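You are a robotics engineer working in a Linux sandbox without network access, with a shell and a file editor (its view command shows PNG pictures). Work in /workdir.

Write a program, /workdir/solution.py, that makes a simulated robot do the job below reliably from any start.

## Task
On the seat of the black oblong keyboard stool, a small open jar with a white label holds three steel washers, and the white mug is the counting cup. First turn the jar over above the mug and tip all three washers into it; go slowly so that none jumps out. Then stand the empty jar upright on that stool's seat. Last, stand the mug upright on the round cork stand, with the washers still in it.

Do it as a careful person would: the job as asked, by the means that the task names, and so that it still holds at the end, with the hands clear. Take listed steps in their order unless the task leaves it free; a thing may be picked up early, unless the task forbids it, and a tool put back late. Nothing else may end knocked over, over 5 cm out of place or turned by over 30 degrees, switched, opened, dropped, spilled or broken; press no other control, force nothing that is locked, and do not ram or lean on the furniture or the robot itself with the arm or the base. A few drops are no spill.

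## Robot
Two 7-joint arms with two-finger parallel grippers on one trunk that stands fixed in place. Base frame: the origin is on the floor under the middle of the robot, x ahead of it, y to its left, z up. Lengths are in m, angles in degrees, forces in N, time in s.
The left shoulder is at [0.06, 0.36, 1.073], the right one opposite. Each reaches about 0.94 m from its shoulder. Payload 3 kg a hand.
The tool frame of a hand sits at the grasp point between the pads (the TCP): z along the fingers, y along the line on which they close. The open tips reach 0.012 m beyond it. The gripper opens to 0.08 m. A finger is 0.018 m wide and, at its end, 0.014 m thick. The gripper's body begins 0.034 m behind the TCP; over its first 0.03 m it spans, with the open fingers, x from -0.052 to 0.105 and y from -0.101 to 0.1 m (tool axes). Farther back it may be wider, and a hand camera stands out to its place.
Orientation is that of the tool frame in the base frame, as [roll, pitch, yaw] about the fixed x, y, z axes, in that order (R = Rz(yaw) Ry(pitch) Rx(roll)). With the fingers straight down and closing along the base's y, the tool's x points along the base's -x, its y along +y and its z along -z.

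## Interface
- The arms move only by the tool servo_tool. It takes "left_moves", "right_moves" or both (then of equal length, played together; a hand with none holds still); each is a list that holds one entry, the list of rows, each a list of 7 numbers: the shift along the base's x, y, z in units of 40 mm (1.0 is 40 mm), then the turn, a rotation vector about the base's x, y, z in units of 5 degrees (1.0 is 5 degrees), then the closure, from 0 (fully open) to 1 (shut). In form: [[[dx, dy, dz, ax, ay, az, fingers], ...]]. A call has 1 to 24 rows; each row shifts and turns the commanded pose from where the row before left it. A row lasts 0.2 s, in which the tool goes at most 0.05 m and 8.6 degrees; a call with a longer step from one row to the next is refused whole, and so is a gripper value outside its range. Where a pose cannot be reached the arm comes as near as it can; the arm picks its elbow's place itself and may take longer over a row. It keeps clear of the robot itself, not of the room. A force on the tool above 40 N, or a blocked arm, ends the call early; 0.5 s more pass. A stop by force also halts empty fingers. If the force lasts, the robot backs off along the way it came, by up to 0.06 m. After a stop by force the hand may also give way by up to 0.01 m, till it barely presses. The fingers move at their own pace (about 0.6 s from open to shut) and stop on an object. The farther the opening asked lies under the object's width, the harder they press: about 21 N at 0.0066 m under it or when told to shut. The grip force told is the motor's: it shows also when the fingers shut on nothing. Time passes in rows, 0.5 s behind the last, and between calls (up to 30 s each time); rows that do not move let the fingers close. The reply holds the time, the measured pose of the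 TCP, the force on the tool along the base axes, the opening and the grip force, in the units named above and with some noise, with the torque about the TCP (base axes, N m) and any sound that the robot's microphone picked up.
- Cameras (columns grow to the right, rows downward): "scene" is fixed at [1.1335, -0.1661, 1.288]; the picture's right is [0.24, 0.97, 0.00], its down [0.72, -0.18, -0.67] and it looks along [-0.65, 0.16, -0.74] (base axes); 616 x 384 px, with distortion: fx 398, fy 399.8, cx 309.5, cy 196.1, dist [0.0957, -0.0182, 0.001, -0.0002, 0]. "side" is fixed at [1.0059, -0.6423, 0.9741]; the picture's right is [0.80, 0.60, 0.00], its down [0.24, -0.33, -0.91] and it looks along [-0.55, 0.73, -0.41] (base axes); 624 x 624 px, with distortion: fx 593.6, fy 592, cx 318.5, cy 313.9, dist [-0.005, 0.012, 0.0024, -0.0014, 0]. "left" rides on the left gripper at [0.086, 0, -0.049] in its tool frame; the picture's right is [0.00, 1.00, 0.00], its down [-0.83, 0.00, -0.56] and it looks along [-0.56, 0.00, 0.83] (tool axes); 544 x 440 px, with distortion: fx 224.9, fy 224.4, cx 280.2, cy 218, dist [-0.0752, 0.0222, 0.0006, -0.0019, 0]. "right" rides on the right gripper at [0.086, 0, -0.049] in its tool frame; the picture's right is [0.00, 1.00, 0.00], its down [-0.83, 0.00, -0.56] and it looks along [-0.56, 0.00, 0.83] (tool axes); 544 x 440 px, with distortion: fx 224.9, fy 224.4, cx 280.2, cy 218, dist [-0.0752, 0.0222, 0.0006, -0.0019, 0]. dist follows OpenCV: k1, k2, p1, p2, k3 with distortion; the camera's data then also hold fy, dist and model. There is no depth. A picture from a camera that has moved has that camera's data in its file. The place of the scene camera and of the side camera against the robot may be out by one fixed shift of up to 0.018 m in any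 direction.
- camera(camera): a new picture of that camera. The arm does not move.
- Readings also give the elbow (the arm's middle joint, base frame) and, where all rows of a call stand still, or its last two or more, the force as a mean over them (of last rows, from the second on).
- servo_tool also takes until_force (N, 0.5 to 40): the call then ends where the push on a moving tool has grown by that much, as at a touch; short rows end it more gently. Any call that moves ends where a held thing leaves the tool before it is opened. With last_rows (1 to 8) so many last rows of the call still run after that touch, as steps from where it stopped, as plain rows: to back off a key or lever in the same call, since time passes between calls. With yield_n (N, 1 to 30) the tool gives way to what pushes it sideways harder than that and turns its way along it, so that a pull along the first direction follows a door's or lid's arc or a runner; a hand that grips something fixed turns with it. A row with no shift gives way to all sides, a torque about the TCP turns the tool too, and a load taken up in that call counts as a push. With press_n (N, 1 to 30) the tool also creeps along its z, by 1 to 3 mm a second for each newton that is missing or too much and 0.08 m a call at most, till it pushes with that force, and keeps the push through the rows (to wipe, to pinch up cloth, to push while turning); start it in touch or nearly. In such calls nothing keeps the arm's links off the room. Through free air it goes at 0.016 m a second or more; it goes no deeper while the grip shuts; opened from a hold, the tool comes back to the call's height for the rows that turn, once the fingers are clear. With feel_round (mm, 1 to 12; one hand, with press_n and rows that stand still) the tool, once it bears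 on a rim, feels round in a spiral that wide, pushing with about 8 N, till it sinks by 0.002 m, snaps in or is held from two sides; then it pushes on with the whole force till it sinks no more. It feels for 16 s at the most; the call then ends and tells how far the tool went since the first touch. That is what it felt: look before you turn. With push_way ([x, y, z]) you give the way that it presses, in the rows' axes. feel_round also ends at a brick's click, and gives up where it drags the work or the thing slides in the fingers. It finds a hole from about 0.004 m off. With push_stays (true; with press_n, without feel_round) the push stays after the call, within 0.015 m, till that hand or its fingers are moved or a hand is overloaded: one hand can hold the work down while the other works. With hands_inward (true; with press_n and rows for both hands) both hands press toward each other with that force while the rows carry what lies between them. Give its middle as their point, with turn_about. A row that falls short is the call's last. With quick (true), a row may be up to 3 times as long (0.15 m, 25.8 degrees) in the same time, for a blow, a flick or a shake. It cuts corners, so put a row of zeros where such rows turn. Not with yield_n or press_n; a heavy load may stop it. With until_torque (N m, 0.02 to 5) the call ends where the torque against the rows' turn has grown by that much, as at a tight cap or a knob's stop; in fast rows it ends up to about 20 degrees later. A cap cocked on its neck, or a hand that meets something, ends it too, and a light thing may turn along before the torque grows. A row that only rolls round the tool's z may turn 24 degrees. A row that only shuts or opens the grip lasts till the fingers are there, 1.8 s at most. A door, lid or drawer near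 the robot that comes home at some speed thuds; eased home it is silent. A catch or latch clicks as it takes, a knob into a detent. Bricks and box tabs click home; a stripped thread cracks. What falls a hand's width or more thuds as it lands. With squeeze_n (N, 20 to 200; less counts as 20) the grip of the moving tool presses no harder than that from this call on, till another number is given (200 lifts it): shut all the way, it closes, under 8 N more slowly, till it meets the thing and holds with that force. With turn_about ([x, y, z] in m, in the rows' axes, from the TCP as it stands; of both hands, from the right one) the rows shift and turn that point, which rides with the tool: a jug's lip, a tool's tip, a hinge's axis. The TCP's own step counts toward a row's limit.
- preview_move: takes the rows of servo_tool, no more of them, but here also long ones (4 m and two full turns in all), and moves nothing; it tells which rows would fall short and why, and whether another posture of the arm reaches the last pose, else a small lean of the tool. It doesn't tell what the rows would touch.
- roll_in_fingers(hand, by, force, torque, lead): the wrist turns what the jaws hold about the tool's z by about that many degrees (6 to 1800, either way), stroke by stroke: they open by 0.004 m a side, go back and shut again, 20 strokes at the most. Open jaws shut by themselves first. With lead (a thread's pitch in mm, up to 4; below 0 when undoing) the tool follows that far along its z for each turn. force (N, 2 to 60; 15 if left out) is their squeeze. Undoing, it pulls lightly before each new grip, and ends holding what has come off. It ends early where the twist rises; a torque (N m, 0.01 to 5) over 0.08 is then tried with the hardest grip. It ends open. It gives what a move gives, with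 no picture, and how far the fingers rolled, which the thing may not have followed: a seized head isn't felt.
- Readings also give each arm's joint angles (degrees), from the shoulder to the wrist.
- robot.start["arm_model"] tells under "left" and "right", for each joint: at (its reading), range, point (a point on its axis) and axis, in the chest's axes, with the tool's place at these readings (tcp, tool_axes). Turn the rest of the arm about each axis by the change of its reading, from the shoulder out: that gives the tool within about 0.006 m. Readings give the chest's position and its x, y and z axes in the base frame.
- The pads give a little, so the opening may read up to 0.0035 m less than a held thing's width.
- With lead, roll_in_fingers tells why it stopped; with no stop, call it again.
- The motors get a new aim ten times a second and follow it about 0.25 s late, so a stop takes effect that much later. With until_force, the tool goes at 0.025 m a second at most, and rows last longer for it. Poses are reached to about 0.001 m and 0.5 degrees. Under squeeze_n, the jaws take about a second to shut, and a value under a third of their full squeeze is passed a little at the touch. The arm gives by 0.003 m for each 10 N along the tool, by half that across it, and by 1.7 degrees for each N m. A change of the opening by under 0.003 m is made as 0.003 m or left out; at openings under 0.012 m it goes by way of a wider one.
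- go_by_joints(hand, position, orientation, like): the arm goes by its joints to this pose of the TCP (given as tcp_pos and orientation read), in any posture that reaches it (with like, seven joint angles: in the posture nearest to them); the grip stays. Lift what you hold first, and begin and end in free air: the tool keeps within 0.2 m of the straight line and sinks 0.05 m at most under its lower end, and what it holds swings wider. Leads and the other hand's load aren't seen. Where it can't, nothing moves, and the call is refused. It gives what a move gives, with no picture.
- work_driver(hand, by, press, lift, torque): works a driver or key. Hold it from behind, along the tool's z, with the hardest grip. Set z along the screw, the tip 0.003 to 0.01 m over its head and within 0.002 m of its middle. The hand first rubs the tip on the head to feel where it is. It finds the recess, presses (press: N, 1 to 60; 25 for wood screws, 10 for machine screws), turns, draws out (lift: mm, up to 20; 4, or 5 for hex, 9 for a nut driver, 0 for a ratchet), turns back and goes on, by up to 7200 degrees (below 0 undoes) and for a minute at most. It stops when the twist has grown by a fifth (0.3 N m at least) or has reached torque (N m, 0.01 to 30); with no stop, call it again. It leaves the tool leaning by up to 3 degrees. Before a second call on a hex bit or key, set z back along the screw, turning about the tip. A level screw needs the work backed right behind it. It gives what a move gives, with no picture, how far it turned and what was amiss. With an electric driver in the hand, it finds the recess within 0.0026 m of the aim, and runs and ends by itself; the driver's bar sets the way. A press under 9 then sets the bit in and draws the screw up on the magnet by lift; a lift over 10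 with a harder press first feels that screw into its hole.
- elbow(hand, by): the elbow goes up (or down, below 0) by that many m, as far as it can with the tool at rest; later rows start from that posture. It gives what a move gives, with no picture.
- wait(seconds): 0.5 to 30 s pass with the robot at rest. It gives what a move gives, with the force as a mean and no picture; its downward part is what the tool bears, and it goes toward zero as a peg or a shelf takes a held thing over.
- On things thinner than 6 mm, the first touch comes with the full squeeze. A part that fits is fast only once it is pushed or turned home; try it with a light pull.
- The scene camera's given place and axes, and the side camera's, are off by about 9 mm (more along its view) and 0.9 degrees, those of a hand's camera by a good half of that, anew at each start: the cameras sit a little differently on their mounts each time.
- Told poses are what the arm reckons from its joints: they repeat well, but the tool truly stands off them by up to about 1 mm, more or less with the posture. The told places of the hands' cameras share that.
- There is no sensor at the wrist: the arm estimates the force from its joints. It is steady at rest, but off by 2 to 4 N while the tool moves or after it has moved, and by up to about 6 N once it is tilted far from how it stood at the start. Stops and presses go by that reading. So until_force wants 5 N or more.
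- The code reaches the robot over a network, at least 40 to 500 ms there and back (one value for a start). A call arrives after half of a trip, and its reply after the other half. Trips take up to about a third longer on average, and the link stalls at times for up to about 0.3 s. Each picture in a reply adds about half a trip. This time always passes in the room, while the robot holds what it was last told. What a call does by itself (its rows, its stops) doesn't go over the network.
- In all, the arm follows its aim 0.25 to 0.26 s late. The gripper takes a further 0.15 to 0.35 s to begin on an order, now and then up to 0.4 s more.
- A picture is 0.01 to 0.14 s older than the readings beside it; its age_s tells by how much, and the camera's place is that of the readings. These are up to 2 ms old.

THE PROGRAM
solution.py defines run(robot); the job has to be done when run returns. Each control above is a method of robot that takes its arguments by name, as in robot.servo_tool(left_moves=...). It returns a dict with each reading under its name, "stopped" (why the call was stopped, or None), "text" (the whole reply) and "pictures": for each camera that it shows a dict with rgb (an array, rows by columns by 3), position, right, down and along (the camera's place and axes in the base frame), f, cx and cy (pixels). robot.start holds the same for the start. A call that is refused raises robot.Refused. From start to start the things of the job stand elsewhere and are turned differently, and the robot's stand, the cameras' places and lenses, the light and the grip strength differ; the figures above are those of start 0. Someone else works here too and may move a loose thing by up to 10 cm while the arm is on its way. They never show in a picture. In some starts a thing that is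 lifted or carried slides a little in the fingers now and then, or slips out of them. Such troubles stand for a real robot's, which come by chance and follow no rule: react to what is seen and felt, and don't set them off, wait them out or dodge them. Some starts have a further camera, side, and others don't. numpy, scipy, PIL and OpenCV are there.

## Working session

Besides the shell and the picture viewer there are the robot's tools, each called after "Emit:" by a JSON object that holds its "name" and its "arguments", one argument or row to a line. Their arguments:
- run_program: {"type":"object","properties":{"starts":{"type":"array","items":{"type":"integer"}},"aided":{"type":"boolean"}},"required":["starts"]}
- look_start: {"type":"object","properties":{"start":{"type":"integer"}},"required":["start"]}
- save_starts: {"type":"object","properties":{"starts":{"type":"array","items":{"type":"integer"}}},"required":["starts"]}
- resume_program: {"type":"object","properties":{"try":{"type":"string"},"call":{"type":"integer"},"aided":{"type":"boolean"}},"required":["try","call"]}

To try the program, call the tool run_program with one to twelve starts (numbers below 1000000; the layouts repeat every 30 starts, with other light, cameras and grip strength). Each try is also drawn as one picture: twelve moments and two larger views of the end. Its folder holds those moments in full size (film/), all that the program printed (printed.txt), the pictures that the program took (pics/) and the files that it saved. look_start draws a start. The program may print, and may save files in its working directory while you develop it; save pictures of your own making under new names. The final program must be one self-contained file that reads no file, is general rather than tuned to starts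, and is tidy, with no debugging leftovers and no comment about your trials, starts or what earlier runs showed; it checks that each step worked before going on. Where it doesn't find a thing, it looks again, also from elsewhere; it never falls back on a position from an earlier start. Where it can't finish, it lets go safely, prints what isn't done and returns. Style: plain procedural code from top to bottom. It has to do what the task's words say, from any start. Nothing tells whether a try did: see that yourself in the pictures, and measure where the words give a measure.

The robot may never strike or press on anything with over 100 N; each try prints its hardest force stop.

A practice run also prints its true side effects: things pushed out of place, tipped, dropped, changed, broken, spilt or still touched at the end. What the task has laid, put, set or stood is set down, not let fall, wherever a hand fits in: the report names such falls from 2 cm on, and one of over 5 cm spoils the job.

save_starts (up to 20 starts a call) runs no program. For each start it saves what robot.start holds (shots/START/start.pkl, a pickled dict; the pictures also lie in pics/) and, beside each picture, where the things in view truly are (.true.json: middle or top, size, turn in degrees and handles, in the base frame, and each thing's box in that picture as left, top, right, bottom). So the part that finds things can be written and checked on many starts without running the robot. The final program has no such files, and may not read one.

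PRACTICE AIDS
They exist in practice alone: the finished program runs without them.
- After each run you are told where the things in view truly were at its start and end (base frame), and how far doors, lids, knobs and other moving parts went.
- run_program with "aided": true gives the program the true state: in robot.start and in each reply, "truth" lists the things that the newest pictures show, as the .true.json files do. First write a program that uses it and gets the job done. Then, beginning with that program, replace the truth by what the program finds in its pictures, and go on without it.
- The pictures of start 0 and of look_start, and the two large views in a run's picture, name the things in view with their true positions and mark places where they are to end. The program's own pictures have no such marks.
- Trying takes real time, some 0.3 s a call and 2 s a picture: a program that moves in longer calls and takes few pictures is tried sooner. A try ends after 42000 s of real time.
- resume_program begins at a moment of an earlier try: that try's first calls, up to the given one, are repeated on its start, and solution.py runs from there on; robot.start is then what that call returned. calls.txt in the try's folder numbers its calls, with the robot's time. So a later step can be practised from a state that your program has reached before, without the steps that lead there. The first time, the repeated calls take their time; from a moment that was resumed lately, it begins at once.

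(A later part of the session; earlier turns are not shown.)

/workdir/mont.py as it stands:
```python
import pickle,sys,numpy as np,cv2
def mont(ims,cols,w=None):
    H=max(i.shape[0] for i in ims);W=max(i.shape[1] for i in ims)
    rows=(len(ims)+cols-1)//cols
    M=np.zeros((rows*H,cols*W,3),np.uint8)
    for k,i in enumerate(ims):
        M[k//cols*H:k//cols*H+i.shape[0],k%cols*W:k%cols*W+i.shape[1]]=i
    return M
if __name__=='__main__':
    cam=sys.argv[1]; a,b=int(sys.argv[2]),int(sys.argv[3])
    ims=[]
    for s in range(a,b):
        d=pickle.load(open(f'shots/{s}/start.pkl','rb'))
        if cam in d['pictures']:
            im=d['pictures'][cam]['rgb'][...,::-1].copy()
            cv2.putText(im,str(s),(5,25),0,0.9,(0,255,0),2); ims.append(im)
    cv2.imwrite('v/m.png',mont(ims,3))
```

View /workdir/v/m.png

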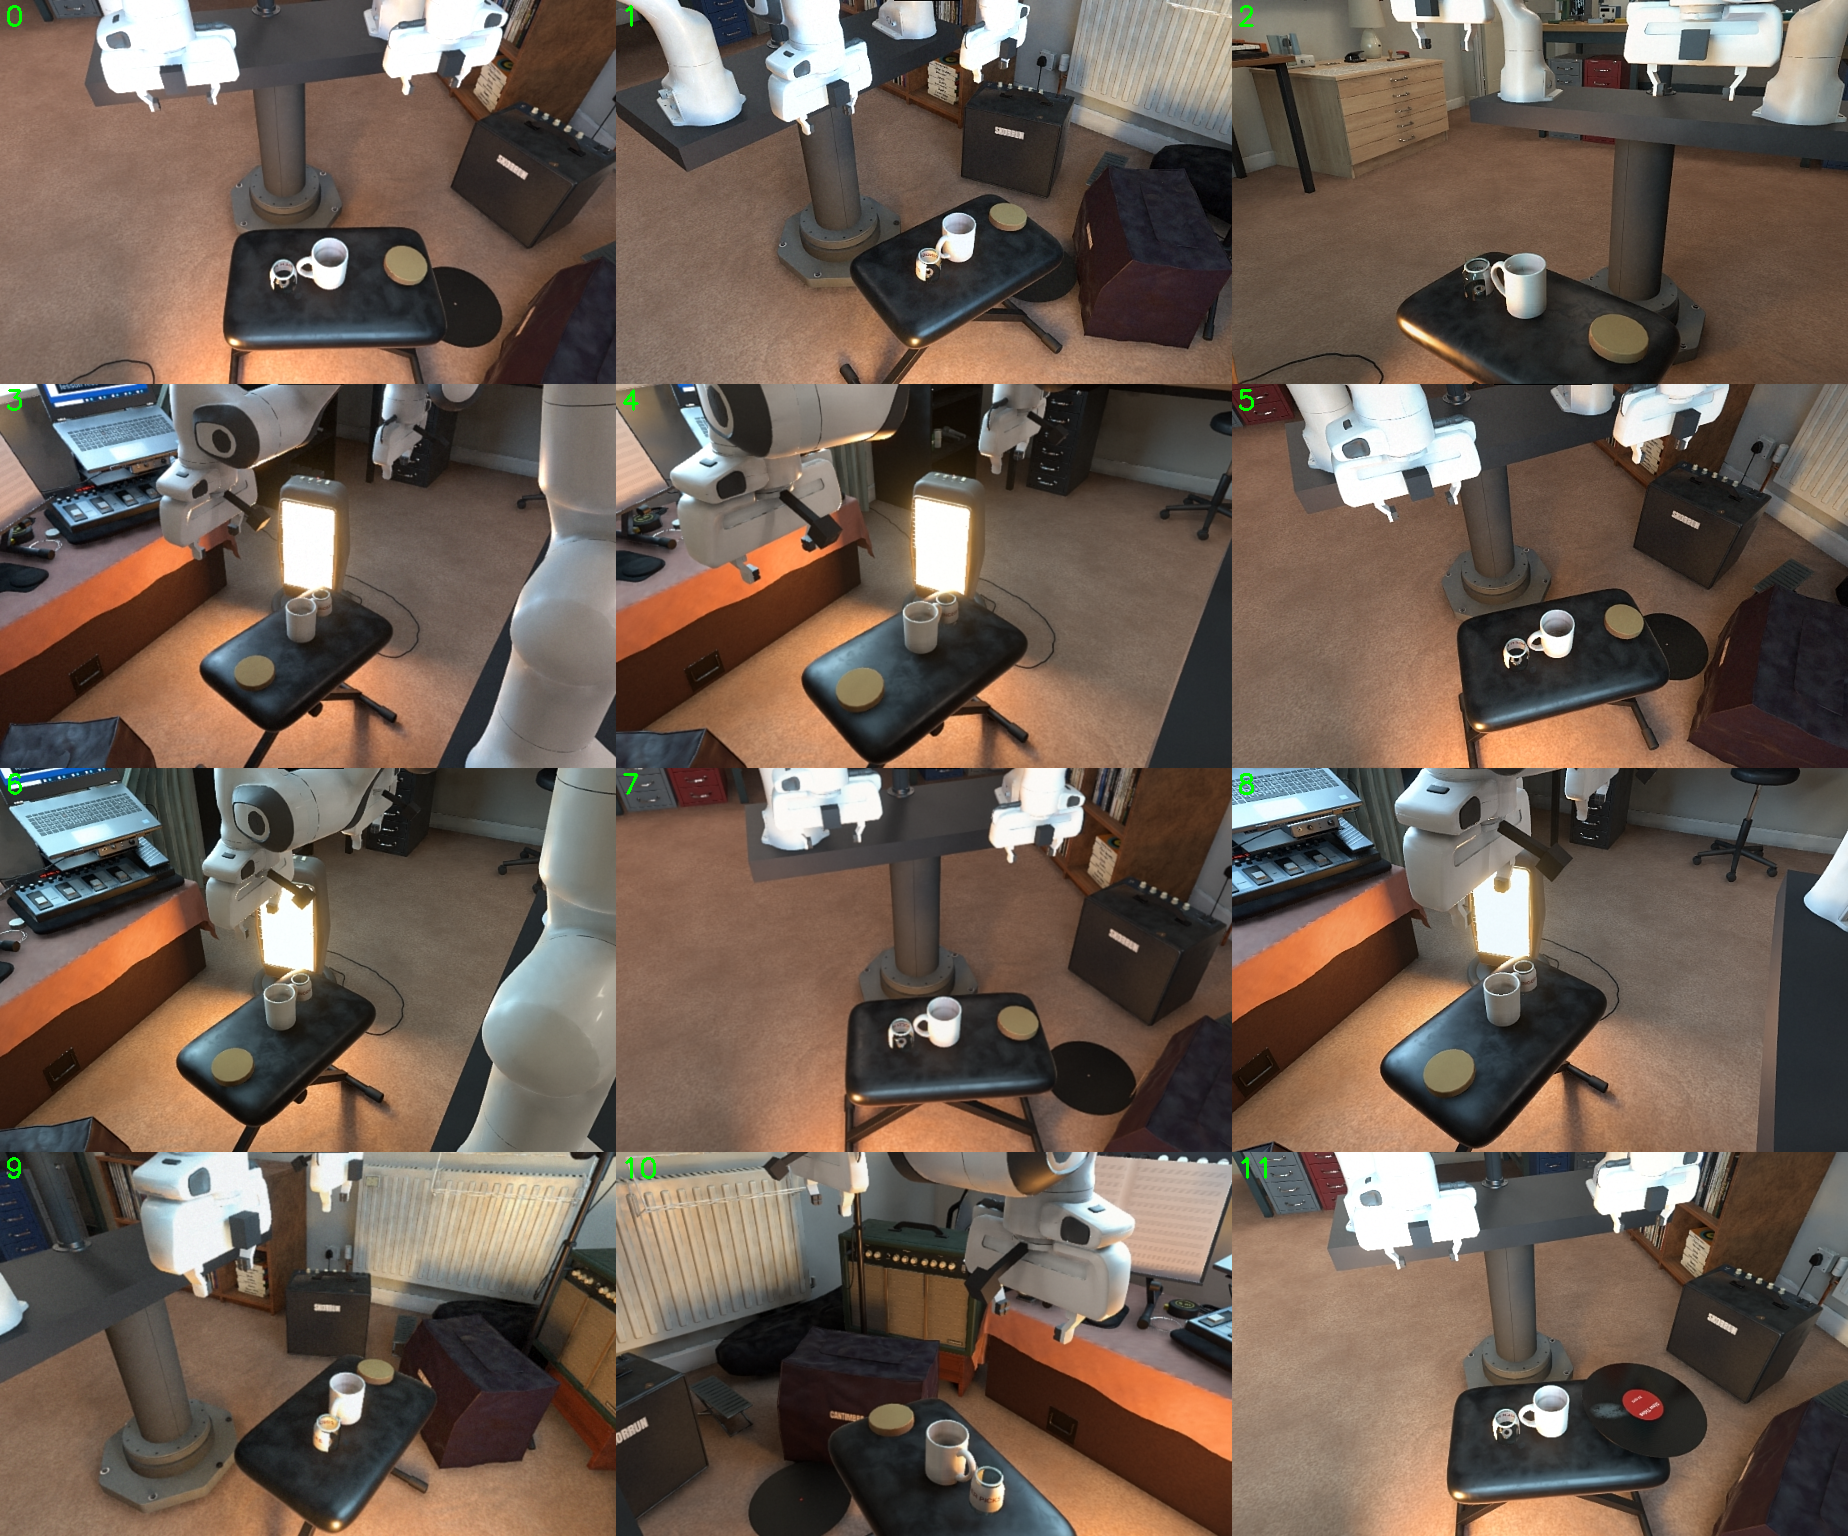

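```bash
cd /workdir; python3 - <<'E'
import pickle,cv2,json
from mont import mont
d=pickle.load(open('shots/11/start.pkl','rb'))
cv2.imwrite('v/m.png',mont([cv2.resize(p['rgb'][...,::-1],None,fx=1.4,fy=1.4) for p in d['pictures'].values()],2))
for c in d['pictures']: print(c,open(f'shots/11/pics/000_{c}.true.json').read())
E
python3 - <<'E'
import pickle,cv2
from mont import mont
ims=[]
for s in range(20):
    d=pickle.load(open(f'/workdir/shots/{s}/start.pkl','rb'))
    im=d['pictures']['left']['rgb'][:300,:480,::-1].copy(); cv2.putText(im,str(s),(5,25),0,0.9,(0,255,0),2); ims.append(im)
cv2.imwrite('/workdir/v/m2.png',mont(ims,4))
E
```

```text
scene {"time_s": 0.0, "things": [{"name": "small jar", "centre": [0.652, -0.16, 0.509], "size": [0.058, 0.058, 0.086], "yaw": -90.0, "tilt": 3, "foot_top_z": [0.465, 0.554], "box": [261, 256, 288, 292]}, {"name": "mug", "centre": [0.652, -0.071, 0.514], "size": [0.116, 0.078, 0.095], "yaw": -92.0, "tilt": 1, "foot_top_z": [0.465, 0.563], "handles": [[0.65, -0.125, 0.521]], "box": [286, 233, 337, 285]}, {"name": "washer", "centre": [0.65, -0.16, 0.477], "size": [0.024, 0.024, 0.003], "yaw": -90.0, "tilt": 3, "foot_top_z": [0.475, 0.479], "box": [270, 276, 280, 285]}, {"name": "stool seat", "top": [0.651, -0.052, 0.468], "size": [0.4, 0.22], "yaw": -100.0}, {"name": "vinyl record", "centre": [0.666, 0.176, 0.48], "size": [0.3, 0.3, 0.002], "yaw": -66.0, "tilt": 7, "foot_top_z": [0.456, 0.505], "box": [350, 211, 476, 307]}]}
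right {"time_s": 0.0, "things": [{"name": "small jar", "centre": [0.652, -0.16, 0.509], "size": [0.058, 0.058, 0.086], "yaw": -90.0, "tilt": 3, "foot_top_z": [0.465, 0.554], "box": [311, 173, 342, 215]}, {"name": "mug", "centre": [0.652, -0.071, 0.514], "size": [0.116, 0.078, 0.095], "yaw": -92.0, "tilt": 1, "foot_top_z": [0.465, 0.563], "handles": [[0.65, -0.125, 0.521]], "box": [343, 170, 408, 225]}, {"name": "washer", "centre": [0.65, -0.16, 0.477], "size": [0.024, 0.024, 0.003], "yaw": -90.0, "tilt": 3, "foot_top_z": [0.475, 0.479]}, {"name": "stool seat", "top": [0.651, -0.052, 0.468], "size": [0.4, 0.22], "yaw": -100.0}, {"name": "vinyl record", "centre": [0.666, 0.176, 0.48], "size": [0.3, 0.3, 0.002], "yaw": -66.0, "tilt": 7, "foot_top_z": [0.456, 0.505], "box": [405, 124, 536, 246]}]}
left {"time_s": 0.0, "things": [{"name": "small jar", "centre": [0.652, -0.16, 0.509], "size": [0.058, 0.058, 0.086], "yaw": -90.0, "tilt": 3, "foot_top_z": [0.465, 0.554], "box": [103, 181, 146, 220]}, {"name": "mug", "centre": [0.652, -0.071, 0.514], "size": [0.116, 0.078, 0.095], "yaw": -92.0, "tilt": 1, "foot_top_z": [0.465, 0.563], "handles": [[0.65, -0.125, 0.521]], "box": [132, 176, 195, 229]}, {"name": "washer", "centre": [0.65, -0.16, 0.477], "size": [0.024, 0.024, 0.003], "yaw": -90.0, "tilt": 3, "foot_top_z": [0.475, 0.479]}, {"name": "stool seat", "top": [0.651, -0.052, 0.468], "size": [0.4, 0.22], "yaw": -100.0}, {"name": "vinyl record", "centre": [0.666, 0.176, 0.48], "size": [0.3, 0.3, 0.002], "yaw": -66.0, "tilt": 7, "foot_top_z": [0.456, 0.505], "box": [210, 131, 342, 249]}]}
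side {"time_s": 0.0, "things": [{"name": "small jar", "centre": [0.652, -0.16, 0.509], "size": [0.058, 0.058, 0.086], "yaw": -90.0, "tilt": 3, "foot_top_z": [0.465, 0.554], "box": [340, 412, 388, 490]}, {"name": "mug", "centre": [0.652, -0.071, 0.514], "size": [0.116, 0.078, 0.095], "yaw": -92.0, "tilt": 1, "foot_top_z": [0.465, 0.563], "handles": [[0.65, -0.125, 0.521]], "box": [355, 360, 414, 445]}, {"name": "washer", "centre": [0.65, -0.16, 0.477], "size": [0.024, 0.024, 0.003], "yaw": -90.0, "tilt": 3, "foot_top_z": [0.475, 0.479]}, {"name": "stool seat", "top": [0.651, -0.052, 0.468], "size": [0.4, 0.22], "yaw": -100.0}, {"name": "vinyl record", "centre": [0.666, 0.176, 0.48], "size": [0.3, 0.3, 0.002], "yaw": -66.0, "tilt": 7, "foot_top_z": [0.456, 0.505], "box": [335, 324, 509, 389]}]}
```

View /workdir/v/m.png

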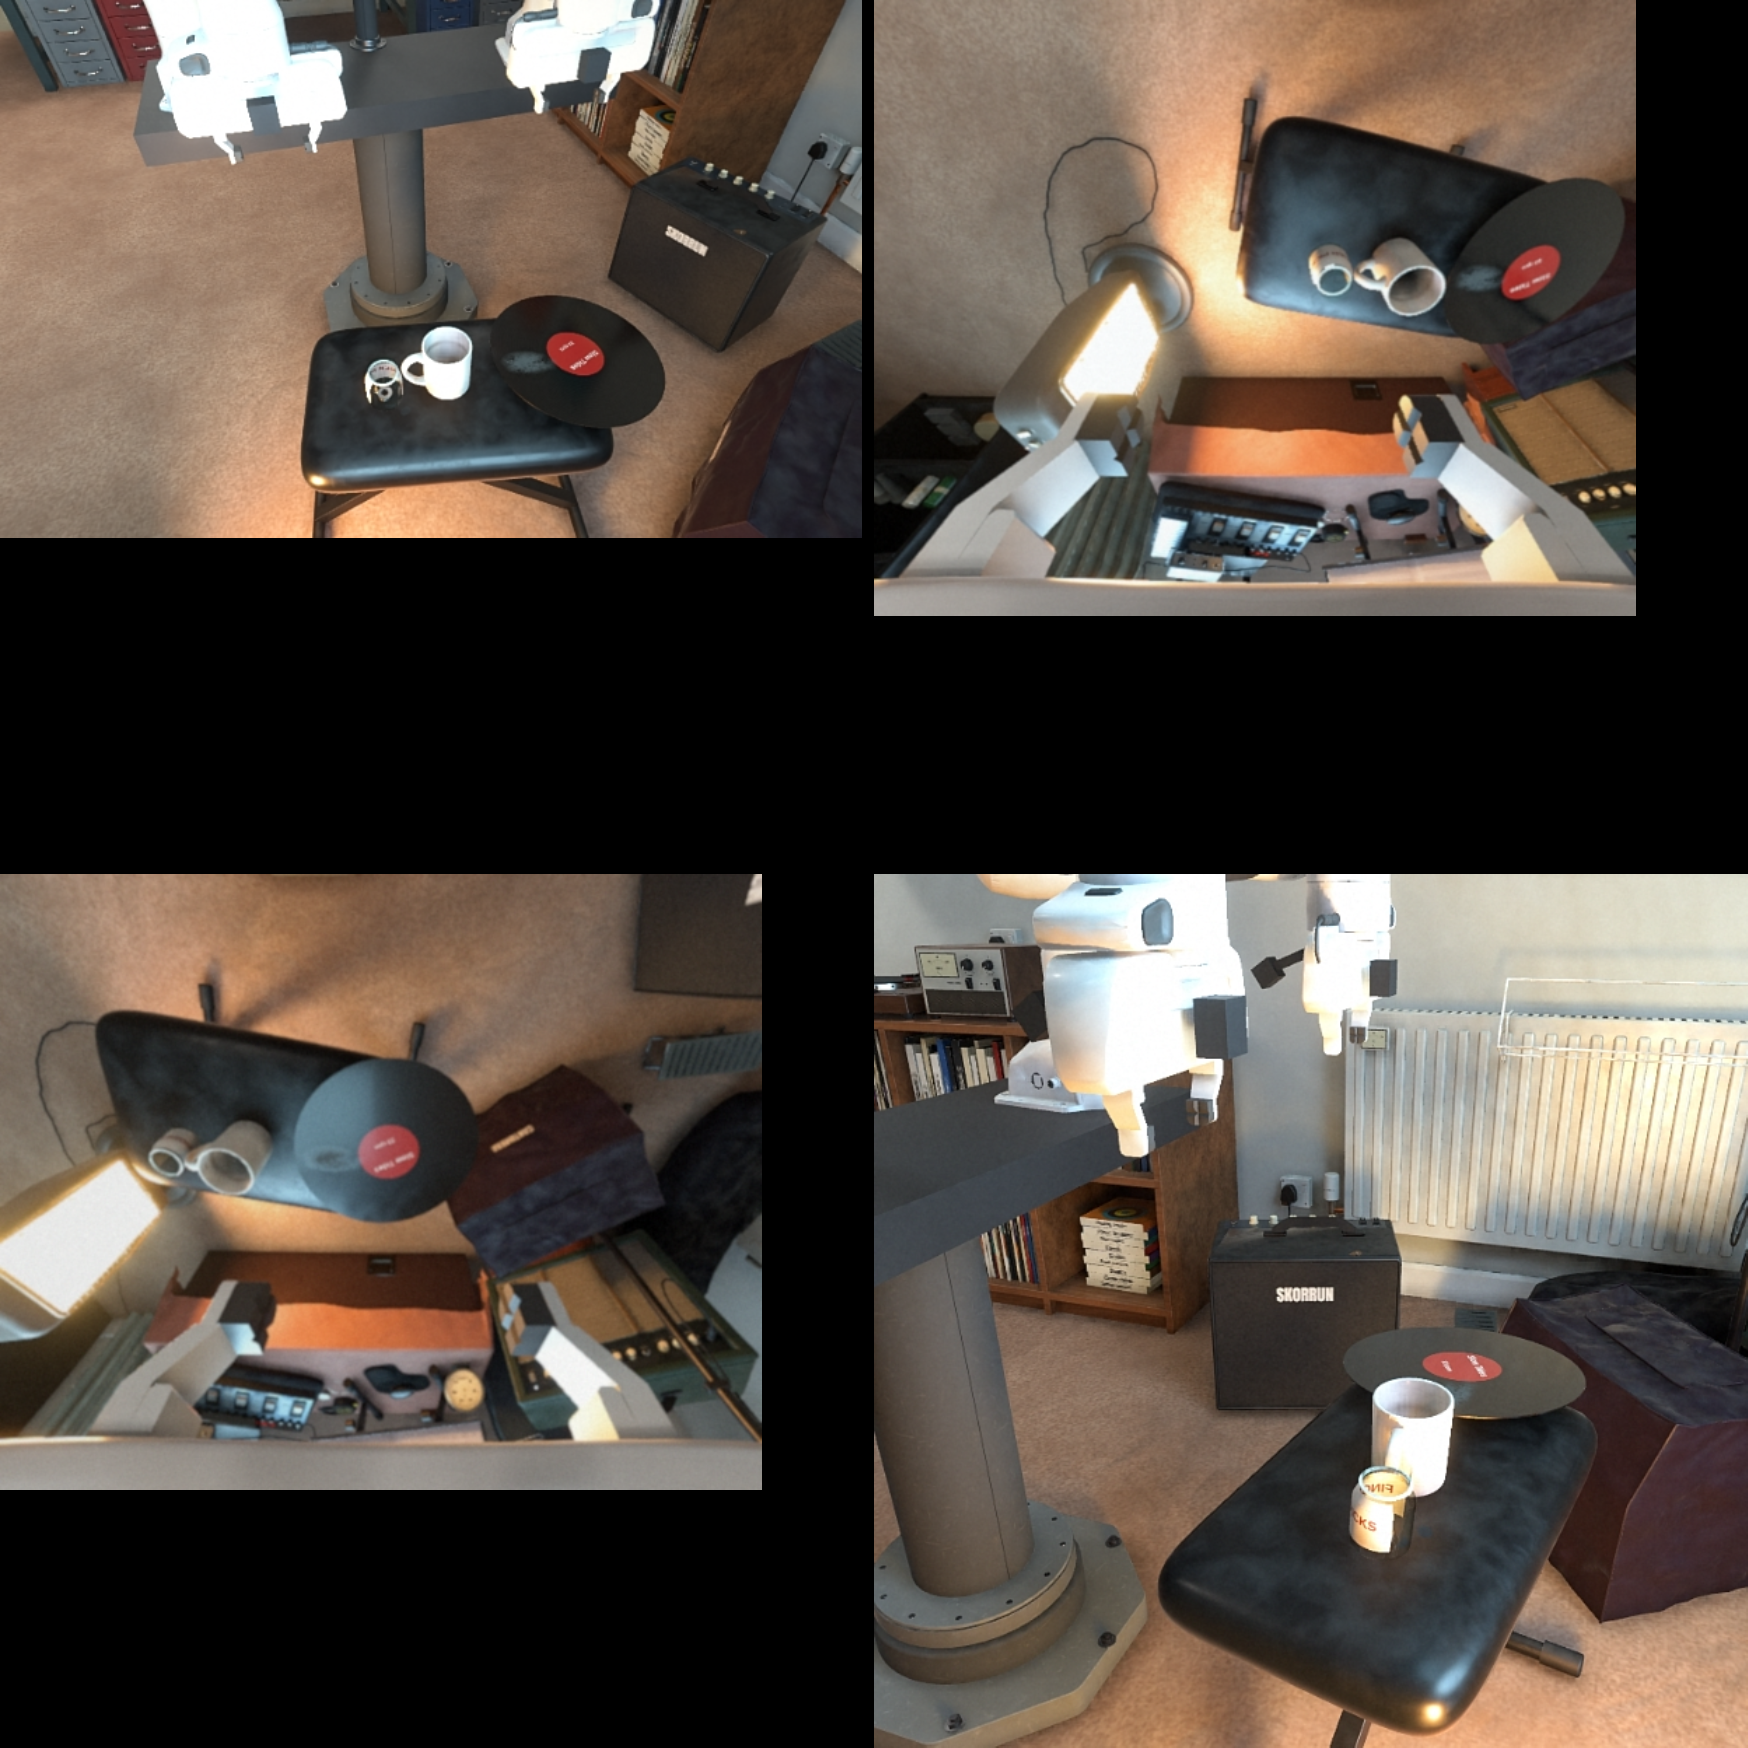

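View /workdir/v/m2.png

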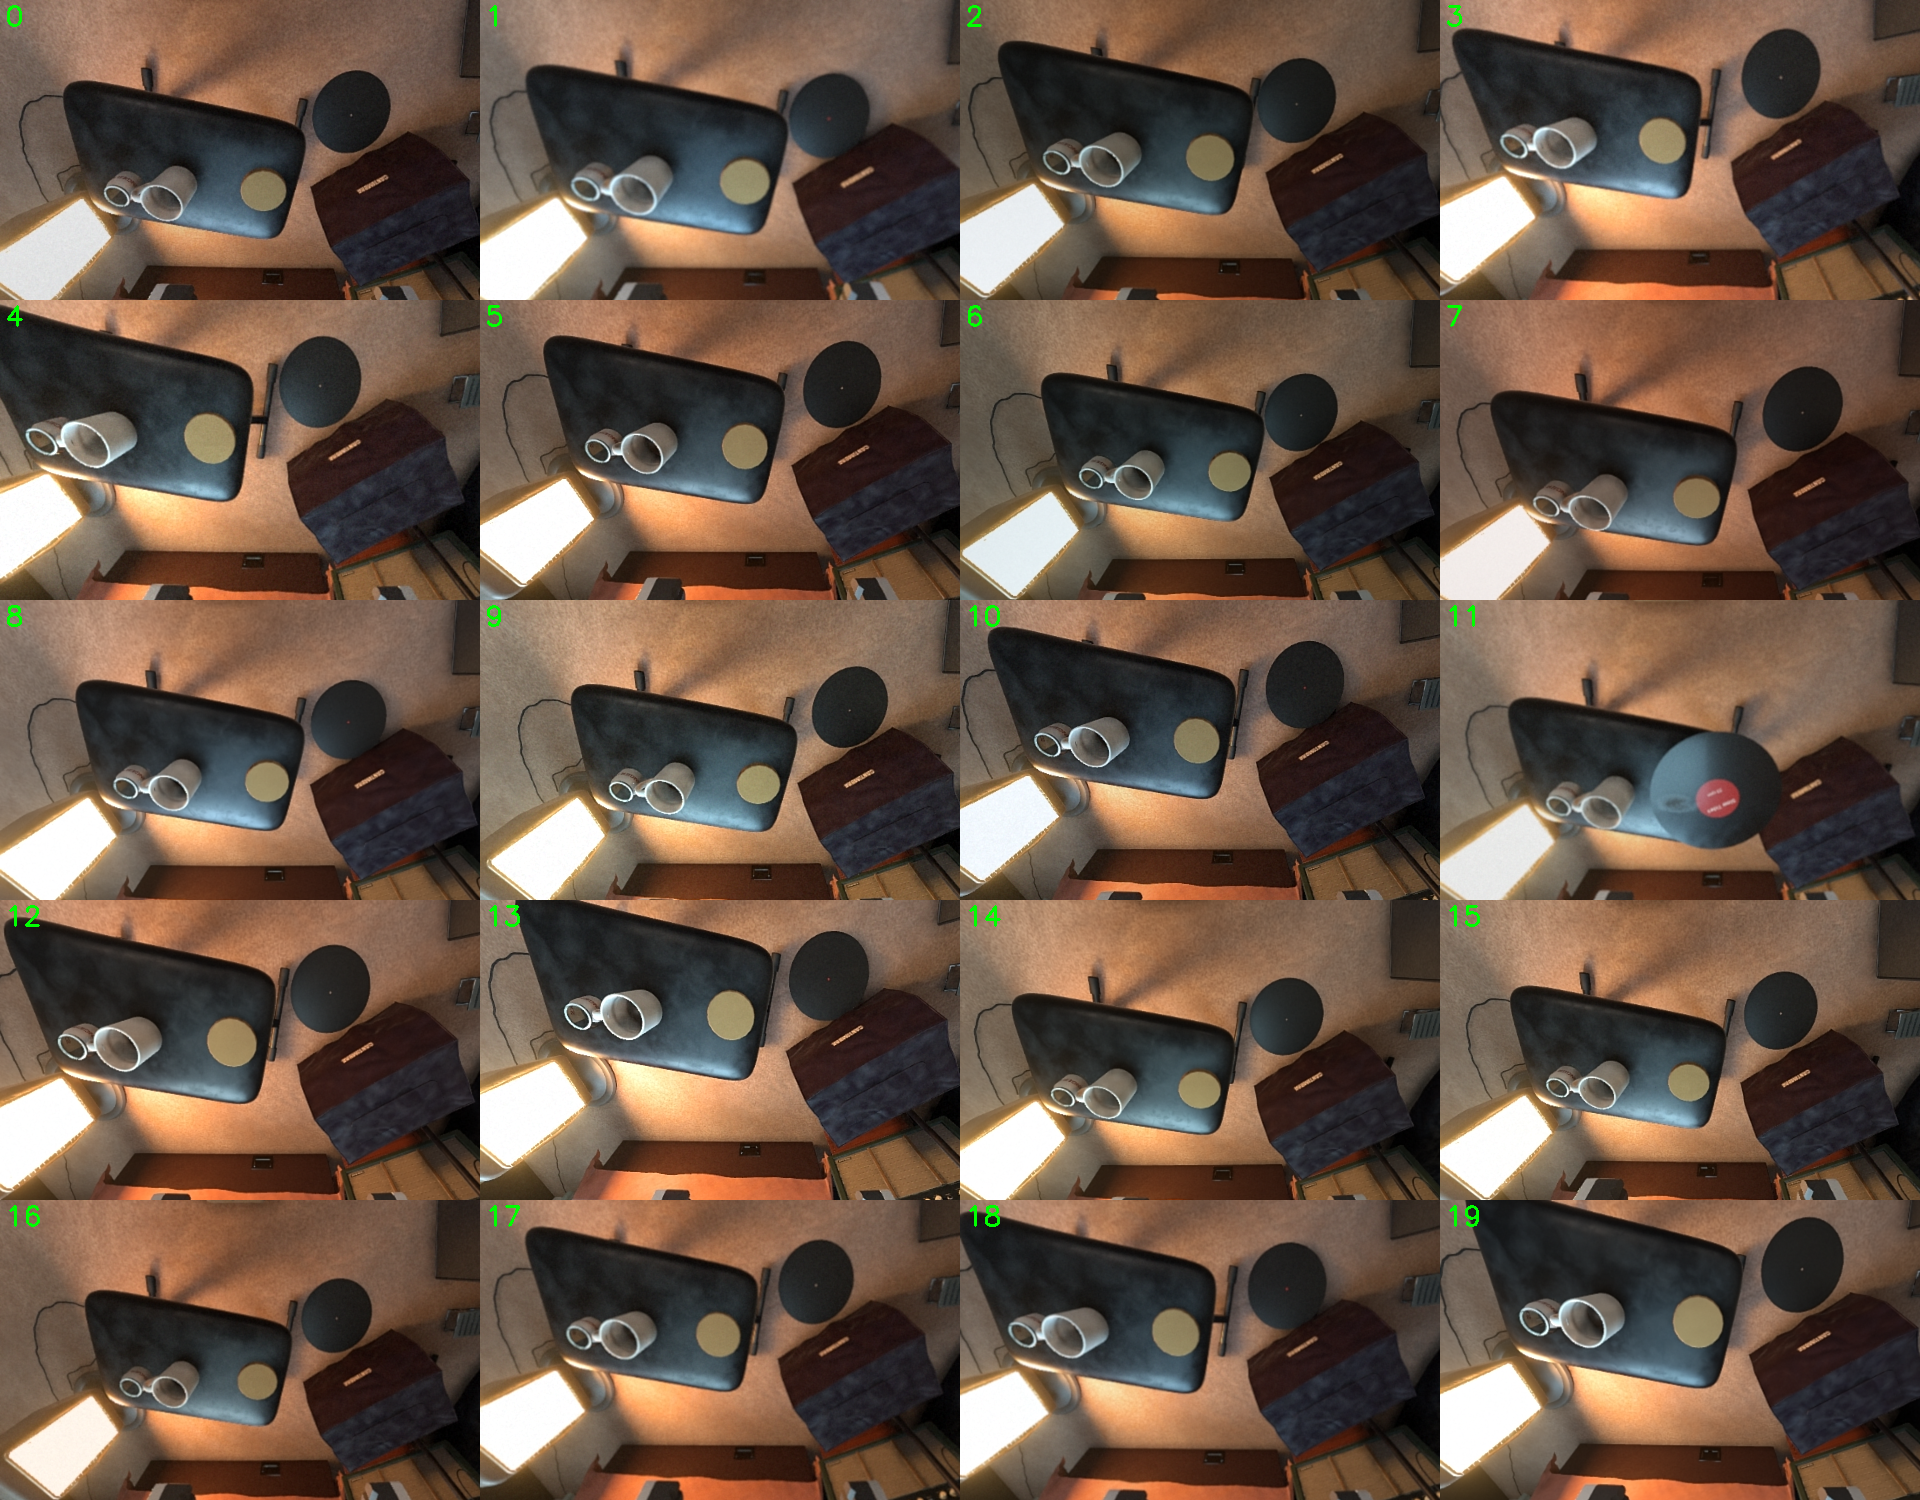

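```bash
cd /workdir; cat > solution.py <<'E'
def run(robot):
    for k in range(4):
        r = robot.wait(seconds=1 if k<2 else 20)
        if k==0: print(r['text'], list(r))
        r = robot.camera(camera='left')
        if k==0: print(r['text'], list(r))
        for t in r.get('truth',[]): print(k,t)
    r = robot.servo_tool(right_moves=[[[0,0,-0.5,0,0,0,0]]*3])
    print(r['text'], list(r), list(r['pictures']))
    r = robot.preview_move(right_moves=[[[0,0,-10,0,-10,0,0]]])
    print(r)
E
```

```text
(no output)
```

Emit:
{"name": "run_program", "arguments": {
  "starts": [11],
  "aided": true
}}

```text
start 11: the program ran to its end; ended at 49 s after 10 calls; force stops 0; side effects: none; picture: runs/002_start11/film.png
truly, at the start (base frame, m): small jar middle [0.652, -0.16, 0.509], turned -90.0 degrees; mug middle [0.652, -0.071, 0.514], turned -92.0 degrees; washer middle [0.65, -0.16, 0.477], turned -90.0 degrees; stool seat top [0.651, -0.052, 0.468], turned -100.0 degrees; vinyl record middle [0.666, 0.176, 0.48], turned -66.0 degrees
truly, at the end (base frame, m): small jar middle [0.652, -0.16, 0.509], turned -90.0 degrees; mug middle [0.652, -0.071, 0.514], turned -92.0 degrees; washer middle [0.65, -0.16, 0.477], turned -90.0 degrees; stool seat top [0.651, -0.052, 0.468], turned -100.0 degrees; vinyl record middle [0.666, 0.176, 0.48], turned -66.0 degrees
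: [0.4, 0.22], 'yaw': -100.0}
3 {'name': 'vinyl record', 'centre': [0.666, 0.176, 0.48], 'size': [0.3, 0.3, 0.002], 'yaw': -66.0, 'tilt': 7, 'foot_top_z': [0.456, 0.505]}
time_s: 48.3
left_tcp_pos: [0.5076, 0.1813, 0.8725]
left_orientation: [180.0, 0.0, -180.0]
left_contact_force: [-0.1, -1.1, -0.4]
left_wrist_torque: [0.19, 0.01, -0.01]
left_width: 0.0801
left_gripper_force: 0.0
left_joint angles: [49.8, 10.4, -27.0, 140.8, 9.3, 30.2, 15.1]
left_elbow: [0.172, 0.285, 1.3708]
right_tcp_pos: [0.5151, -0.2517, 0.8094]
right_orientation: [180.0, 0.0, 180.0]
right_contact_force: [-0.4, 0.2, -0.6]
right_wrist_torque: [0.06, -0.19, 0.03]
right_width: 0.0801
right_gripper_force: 0.0
right_joint angles: [8.6, 17.4, 4.2, 143.0, -3.7, 19.7, 16.0]
right_elbow: [0.2299, -0.3281, 1.35]
right joints allow a turn about the tool's z of: [150.0, -270.0]
chest position: [-0.0001, -0.0002, 1.073]
chest axes: [[1.0, 0.0, 0.0002], [0.0, 1.0, 0.0], [-0.0002, 0.0, 1.0]] ['stopped', 'text', 'time_s', 'left_tcp_pos', 'left_orientation', 'left_contact_force', 'left_wrist_torque', 'left_width', 'left_gripper_force', 'left_joint angles', 'left_elbow', 'right_tcp_pos', 'right_orientation', 'right_contact_force', 'right_wrist_torque', 'right_width', 'right_gripper_force', 'right_joint angles', 'right_elbow', "right joints allow a turn about the tool's z of", 'chest position', 'chest axes', 'truth', 'pictures'] []
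{'stopped': None, 'text': 'right hand would fall short: row 1 (row 1: joint 2, 5 at its end (1 is at the shoulder); short by 0.126 m and 16.0 degrees; another posture of the arm reaches the last pose)', 'right hand would fall short': 'row 1 (row 1: joint 2, 5 at its end (1 is at the shoulder); short by 0.126 m and 16.0 degrees; another posture of the arm reaches the last pose)', 'truth': [{'name': 'small jar', 'centre': [0.652, -0.16, 0.509], 'size': [0.058, 0.058, 0.086], 'yaw': -90.0, 'tilt': 3, 'foot_top_z': [0.465, 0.554]}, {'name': 'mug', 'centre': [0.652, -0.071, 0.514], 'size': [0.116, 0.078, 0.095], 'yaw': -92.0, 'tilt': 1, 'foot_top_z': [0.465, 0.563], 'handles': [[0.65, -0.125, 0.521]]}, {'name': 'washer', 'centre': [0.65, -0.16, 0.477], 'size': [0.024, 0.024, 0.003], 'yaw': -90.0, 'tilt': 3, 'foot_top_z': [0.475, 0.479]}, {'name': 'stool seat', 'top': [0.651, -0.052, 0.468], 'size': [0.4, 0.22], 'yaw': -100.0}, {'name': 'vinyl record', 'centre': [0.666, 0.176, 0.48], 'size': [0.3, 0.3, 0.002], 'yaw': -66.0, 'tilt': 7, 'foot_top_z': [0.456, 0.505]}], 'pictures': {}}
```

Emit:
{"name": "save_starts", "arguments": {
  "starts": [20,21,22,23,24,25,26,27,28,29,30,31,41,71,101,131,32,33,34,35]
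}}

```text
shots/20: start.pkl, pics/000_scene.true.json, pics/000_right.true.json, pics/000_left.true.json, pics/000_side.true.json
shots/21: start.pkl, pics/000_scene.true.json, pics/000_right.true.json, pics/000_left.true.json, pics/000_side.true.json
shots/22: start.pkl, pics/000_scene.true.json, pics/000_right.true.json, pics/000_left.true.json, pics/000_side.true.json
shots/23: start.pkl, pics/000_scene.true.json, pics/000_right.true.json, pics/000_left.true.json, pics/000_side.true.json
shots/24: start.pkl, pics/000_scene.true.json, pics/000_right.true.json, pics/000_left.true.json, pics/000_side.true.json
shots/25: start.pkl, pics/000_scene.true.json, pics/000_right.true.json, pics/000_left.true.json, pics/000_side.true.json
shots/26: start.pkl, pics/000_scene.true.json, pics/000_right.true.json, pics/000_left.true.json, pics/000_side.true.json
shots/27: start.pkl, pics/000_scene.true.json, pics/000_right.true.json, pics/000_left.true.json, pics/000_side.true.json
shots/28: start.pkl, pics/000_scene.true.json, pics/000_right.true.json, pics/000_left.true.json, pics/000_side.true.json
shots/29: start.pkl, pics/000_scene.true.json, pics/000_right.true.json, pics/000_left.true.json, pics/000_side.true.json
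shots/30: start.pkl, pics/000_scene.true.json, pics/000_right.true.json, pics/000_left.true.json, pics/000_side.true.json
shots/31: start.pkl, pics/000_scene.true.json, pics/000_right.true.json, pics/000_left.true.json, pics/000_side.true.json
shots/41: start.pkl, pics/000_scene.true.json, pics/000_right.true.json, pics/000_left.true.json, pics/000_side.true.json
shots/71: start.pkl, pics/000_scene.true.json, pics/000_right.true.json, pics/000_left.true.json, pics/000_side.true.json
shots/101: start.pkl, pics/000_scene.true.json, pics/000_right.true.json, pics/000_left.true.json, pics/000_side.true.json
shots/131: start.pkl, pics/000_scene.true.json, pics/000_right.true.json, pics/000_left.true.json, pics/000_side.true.json
shots/32: start.pkl, pics/000_scene.true.json, pics/000_right.true.json, pics/000_left.true.json, pics/000_side.true.json
shots/33: start.pkl, pics/000_scene.true.json, pics/000_right.true.json, pics/000_left.true.json, pics/000_side.true.json
start 34: the simulator could not run this start; take another
shots/35: start.pkl, pics/000_scene.true.json, pics/000_right.true.json, pics/000_left.true.json, pics/000_side.true.json
```

```bash
cd /workdir; ls -R runs | head -40; cat runs/002_start11/calls.txt; cat > summ.py <<'E'
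import pickle,json,sys,os,numpy as np
for s in sorted(map(int,os.listdir('shots'))):
    d=pickle.load(open(f'shots/{s}/start.pkl','rb'))
    T={}
    for c in d['pictures']:
        for t in json.load(open(f'shots/{s}/pics/000_{c}.true.json'))['things']:
            T.setdefault(t['name'],t)
    print(s,len(d['pictures']),{n[:5]:(t.get('centre') or t.get('top'),t['yaw']) for n,t in T.items() if n!='washer'})
E
python3 summ.py | tail -22
```

```text
runs:
002_start11

runs/002_start11:
calls.txt
film
film.png
pics
printed.txt
solution.py

runs/002_start11/film:
00_0s.png
01_0s.png
02_25s.png
03_25s.png
04_25s.png
05_25s.png
06_46s.png
07_46s.png
08_46s.png
09_46s.png
10_49s.png
11_49s.png

runs/002_start11/pics:
000_left.json
000_left.png
000_right.json
000_right.png
000_scene.json
000_scene.png
000_side.json
000_side.png
002_left.json
002_left.png
004_left.json
004_left.png
007_left.json
007_left.png
1 1.7 s wait
2 2.0 s camera
3 4.0 s wait
4 4.3 s camera
5 25.2 s wait
6 25.5 s camera
7 46.5 s wait
8 46.8 s camera
9 48.3 s servo_tool
10 48.6 s preview_move
17 4 {'small': ([0.652, -0.16, 0.509], -90.0), 'mug': ([0.652, -0.071, 0.514], -92.0), 'stool': ([0.651, -0.052, 0.468], -100.0), 'cork ': ([0.668, 0.132, 0.474], -89.0)}
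18 4 {'small': ([0.652, -0.16, 0.509], -90.0), 'mug': ([0.652, -0.071, 0.514], -92.0), 'cork ': ([0.667, 0.137, 0.474], -93.0)}
19 4 {'small': ([0.652, -0.16, 0.509], -90.0), 'mug': ([0.652, -0.071, 0.514], -92.0), 'stool': ([0.651, -0.052, 0.468], -100.0), 'cork ': ([0.667, 0.134, 0.474], -91.0)}
20 4 {'small': ([0.652, -0.16, 0.509], -90.0), 'mug': ([0.652, -0.071, 0.514], -92.0), 'stool': ([0.651, -0.052, 0.468], -100.0), 'cork ': ([0.668, 0.135, 0.474], -88.0)}
21 4 {'small': ([0.652, -0.16, 0.509], -90.0), 'mug': ([0.652, -0.071, 0.514], -92.0), 'stool': ([0.651, -0.052, 0.468], -100.0), 'cork ': ([0.668, 0.134, 0.474], -89.0)}
22 4 {'small': ([0.652, -0.16, 0.509], -90.0), 'mug': ([0.652, -0.071, 0.514], -92.0), 'cork ': ([0.667, 0.134, 0.474], -91.0)}
23 4 {'small': ([0.652, -0.16, 0.509], -90.0), 'mug': ([0.652, -0.071, 0.514], -92.0), 'cork ': ([0.668, 0.134, 0.474], -89.0)}
24 4 {'small': ([0.652, -0.16, 0.509], -90.0), 'mug': ([0.652, -0.071, 0.514], -92.0), 'stool': ([0.651, -0.052, 0.468], -100.0), 'cork ': ([0.667, 0.137, 0.474], -93.0)}
25 4 {'small': ([0.652, -0.16, 0.509], -90.0), 'mug': ([0.652, -0.071, 0.514], -92.0), 'stool': ([0.651, -0.052, 0.468], -100.0), 'cork ': ([0.667, 0.134, 0.474], -91.0)}
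26 4 {'small': ([0.652, -0.16, 0.509], -90.0), 'mug': ([0.652, -0.071, 0.514], -92.0), 'stool': ([0.651, -0.052, 0.468], -100.0), 'cork ': ([0.668, 0.132, 0.474], -90.0)}
27 4 {'small': ([0.652, -0.16, 0.509], -90.0), 'mug': ([0.652, -0.071, 0.514], -92.0), 'stool': ([0.651, -0.052, 0.468], -100.0), 'cork ': ([0.668, 0.134, 0.474], -88.0)}
28 4 {'small': ([0.652, -0.16, 0.509], -90.0), 'mug': ([0.652, -0.071, 0.514], -92.0), 'stool': ([0.651, -0.052, 0.468], -100.0), 'cork ': ([0.667, 0.131, 0.474], -89.0)}
29 4 {'small': ([0.652, -0.16, 0.509], -90.0), 'mug': ([0.652, -0.071, 0.514], -92.0), 'stool': ([0.651, -0.052, 0.468], -100.0), 'cork ': ([0.668, 0.132, 0.474], -90.0)}
30 4 {'small': ([0.652, -0.11, 0.509], -90.0), 'mug': ([0.652, -0.021, 0.514], -92.0), 'stool': ([0.651, -0.002, 0.468], -100.0), 'cork ': ([0.667, 0.185, 0.474], -91.0)}
31 4 {'small': ([0.652, -0.21, 0.509], -90.0), 'mug': ([0.652, -0.121, 0.514], -92.0), 'stool': ([0.651, -0.102, 0.468], -100.0), 'cork ': ([0.667, 0.084, 0.474], -91.0)}
32 4 {'small': ([0.652, -0.16, 0.509], -90.0), 'mug': ([0.652, -0.071, 0.514], -92.0), 'stool': ([0.651, -0.052, 0.468], -100.0), 'cork ': ([0.668, 0.132, 0.474], -88.0)}
33 4 {'small': ([0.652, -0.11, 0.509], -90.0), 'mug': ([0.652, -0.021, 0.514], -92.0), 'stool': ([0.651, -0.002, 0.468], -100.0), 'cork ': ([0.667, 0.184, 0.474], -91.0)}
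35 4 {'small': ([0.652, -0.16, 0.509], -90.0), 'mug': ([0.652, -0.071, 0.514], -92.0), 'stool': ([0.651, -0.052, 0.468], -100.0), 'cork ': ([0.668, 0.132, 0.474], -89.0)}
41 4 {'small': ([0.652, -0.16, 0.509], -90.0), 'mug': ([0.652, -0.071, 0.514], -92.0), 'stool': ([0.651, -0.052, 0.468], -100.0), 'cork ': ([0.667, 0.134, 0.474], -91.0)}
71 4 {'small': ([0.652, -0.16, 0.509], -90.0), 'mug': ([0.652, -0.071, 0.514], -92.0), 'stool': ([0.651, -0.052, 0.468], -100.0), 'cork ': ([0.667, 0.136, 0.474], -92.0)}
101 4 {'small': ([0.652, -0.16, 0.509], -90.0), 'mug': ([0.652, -0.071, 0.514], -92.0), 'stool': ([0.651, -0.052, 0.468], -100.0), 'cork ': ([0.667, 0.131, 0.474], -90.0)}
131 4 {'small': ([0.652, -0.16, 0.509], -90.0), 'mug': ([0.652, -0.071, 0.514], -92.0), 'stool': ([0.651, -0.052, 0.468], -100.0), 'cork ': ([0.668, 0.14, 0.473], -89.0)}
```

```bash
cd /workdir; python3 - <<'E'
import pickle,cv2,json,os
from mont import mont
ims=[]
for s in [1,4,8,9,13,14,16,17,5,3,12,10]:
    d=pickle.load(open(f'shots/{s}/start.pkl','rb'))
    T={t['name']:t for t in json.load(open(f'shots/{s}/pics/000_side.true.json'))['things']}
    b=T['small jar'].get('box')
    if not b: continue
    cx,cy=(b[0]+b[2])//2,(b[1]+b[3])//2
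    im=cv2.getRectSubPix(d['pictures']['side']['rgb'][...,::-1].copy(),(160,160),(cx,cy-15))
    im=cv2.resize(im,None,fx=3,fy=3,interpolation=cv2.INTER_CUBIC);cv2.putText(im,str(s),(5,25),0,0.9,(0,255,0),2)
    print(s,d['pictures']['side']['position'])
    ims.append(im)
cv2.imwrite('v/m.png',mont(ims,4))
E
```

```text
1 [1.5984 0.2462 1.1762]
4 [ 0.1608 -0.726   0.923 ]
8 [1.3194 0.1528 1.0255]
9 [1.5668 0.399  1.1707]
13 [1.2854 0.2458 1.0019]
14 [ 0.2526 -0.724   0.9661]
16 [1.5435 0.5218 0.9853]
17 [1.2946 0.2983 1.0124]
5 [1.3332 0.1468 0.994 ]
3 [ 0.1747 -0.5898  1.0432]
12 [1.2806 0.2997 1.0269]
10 [ 1.4026 -0.0853  0.8802]
```

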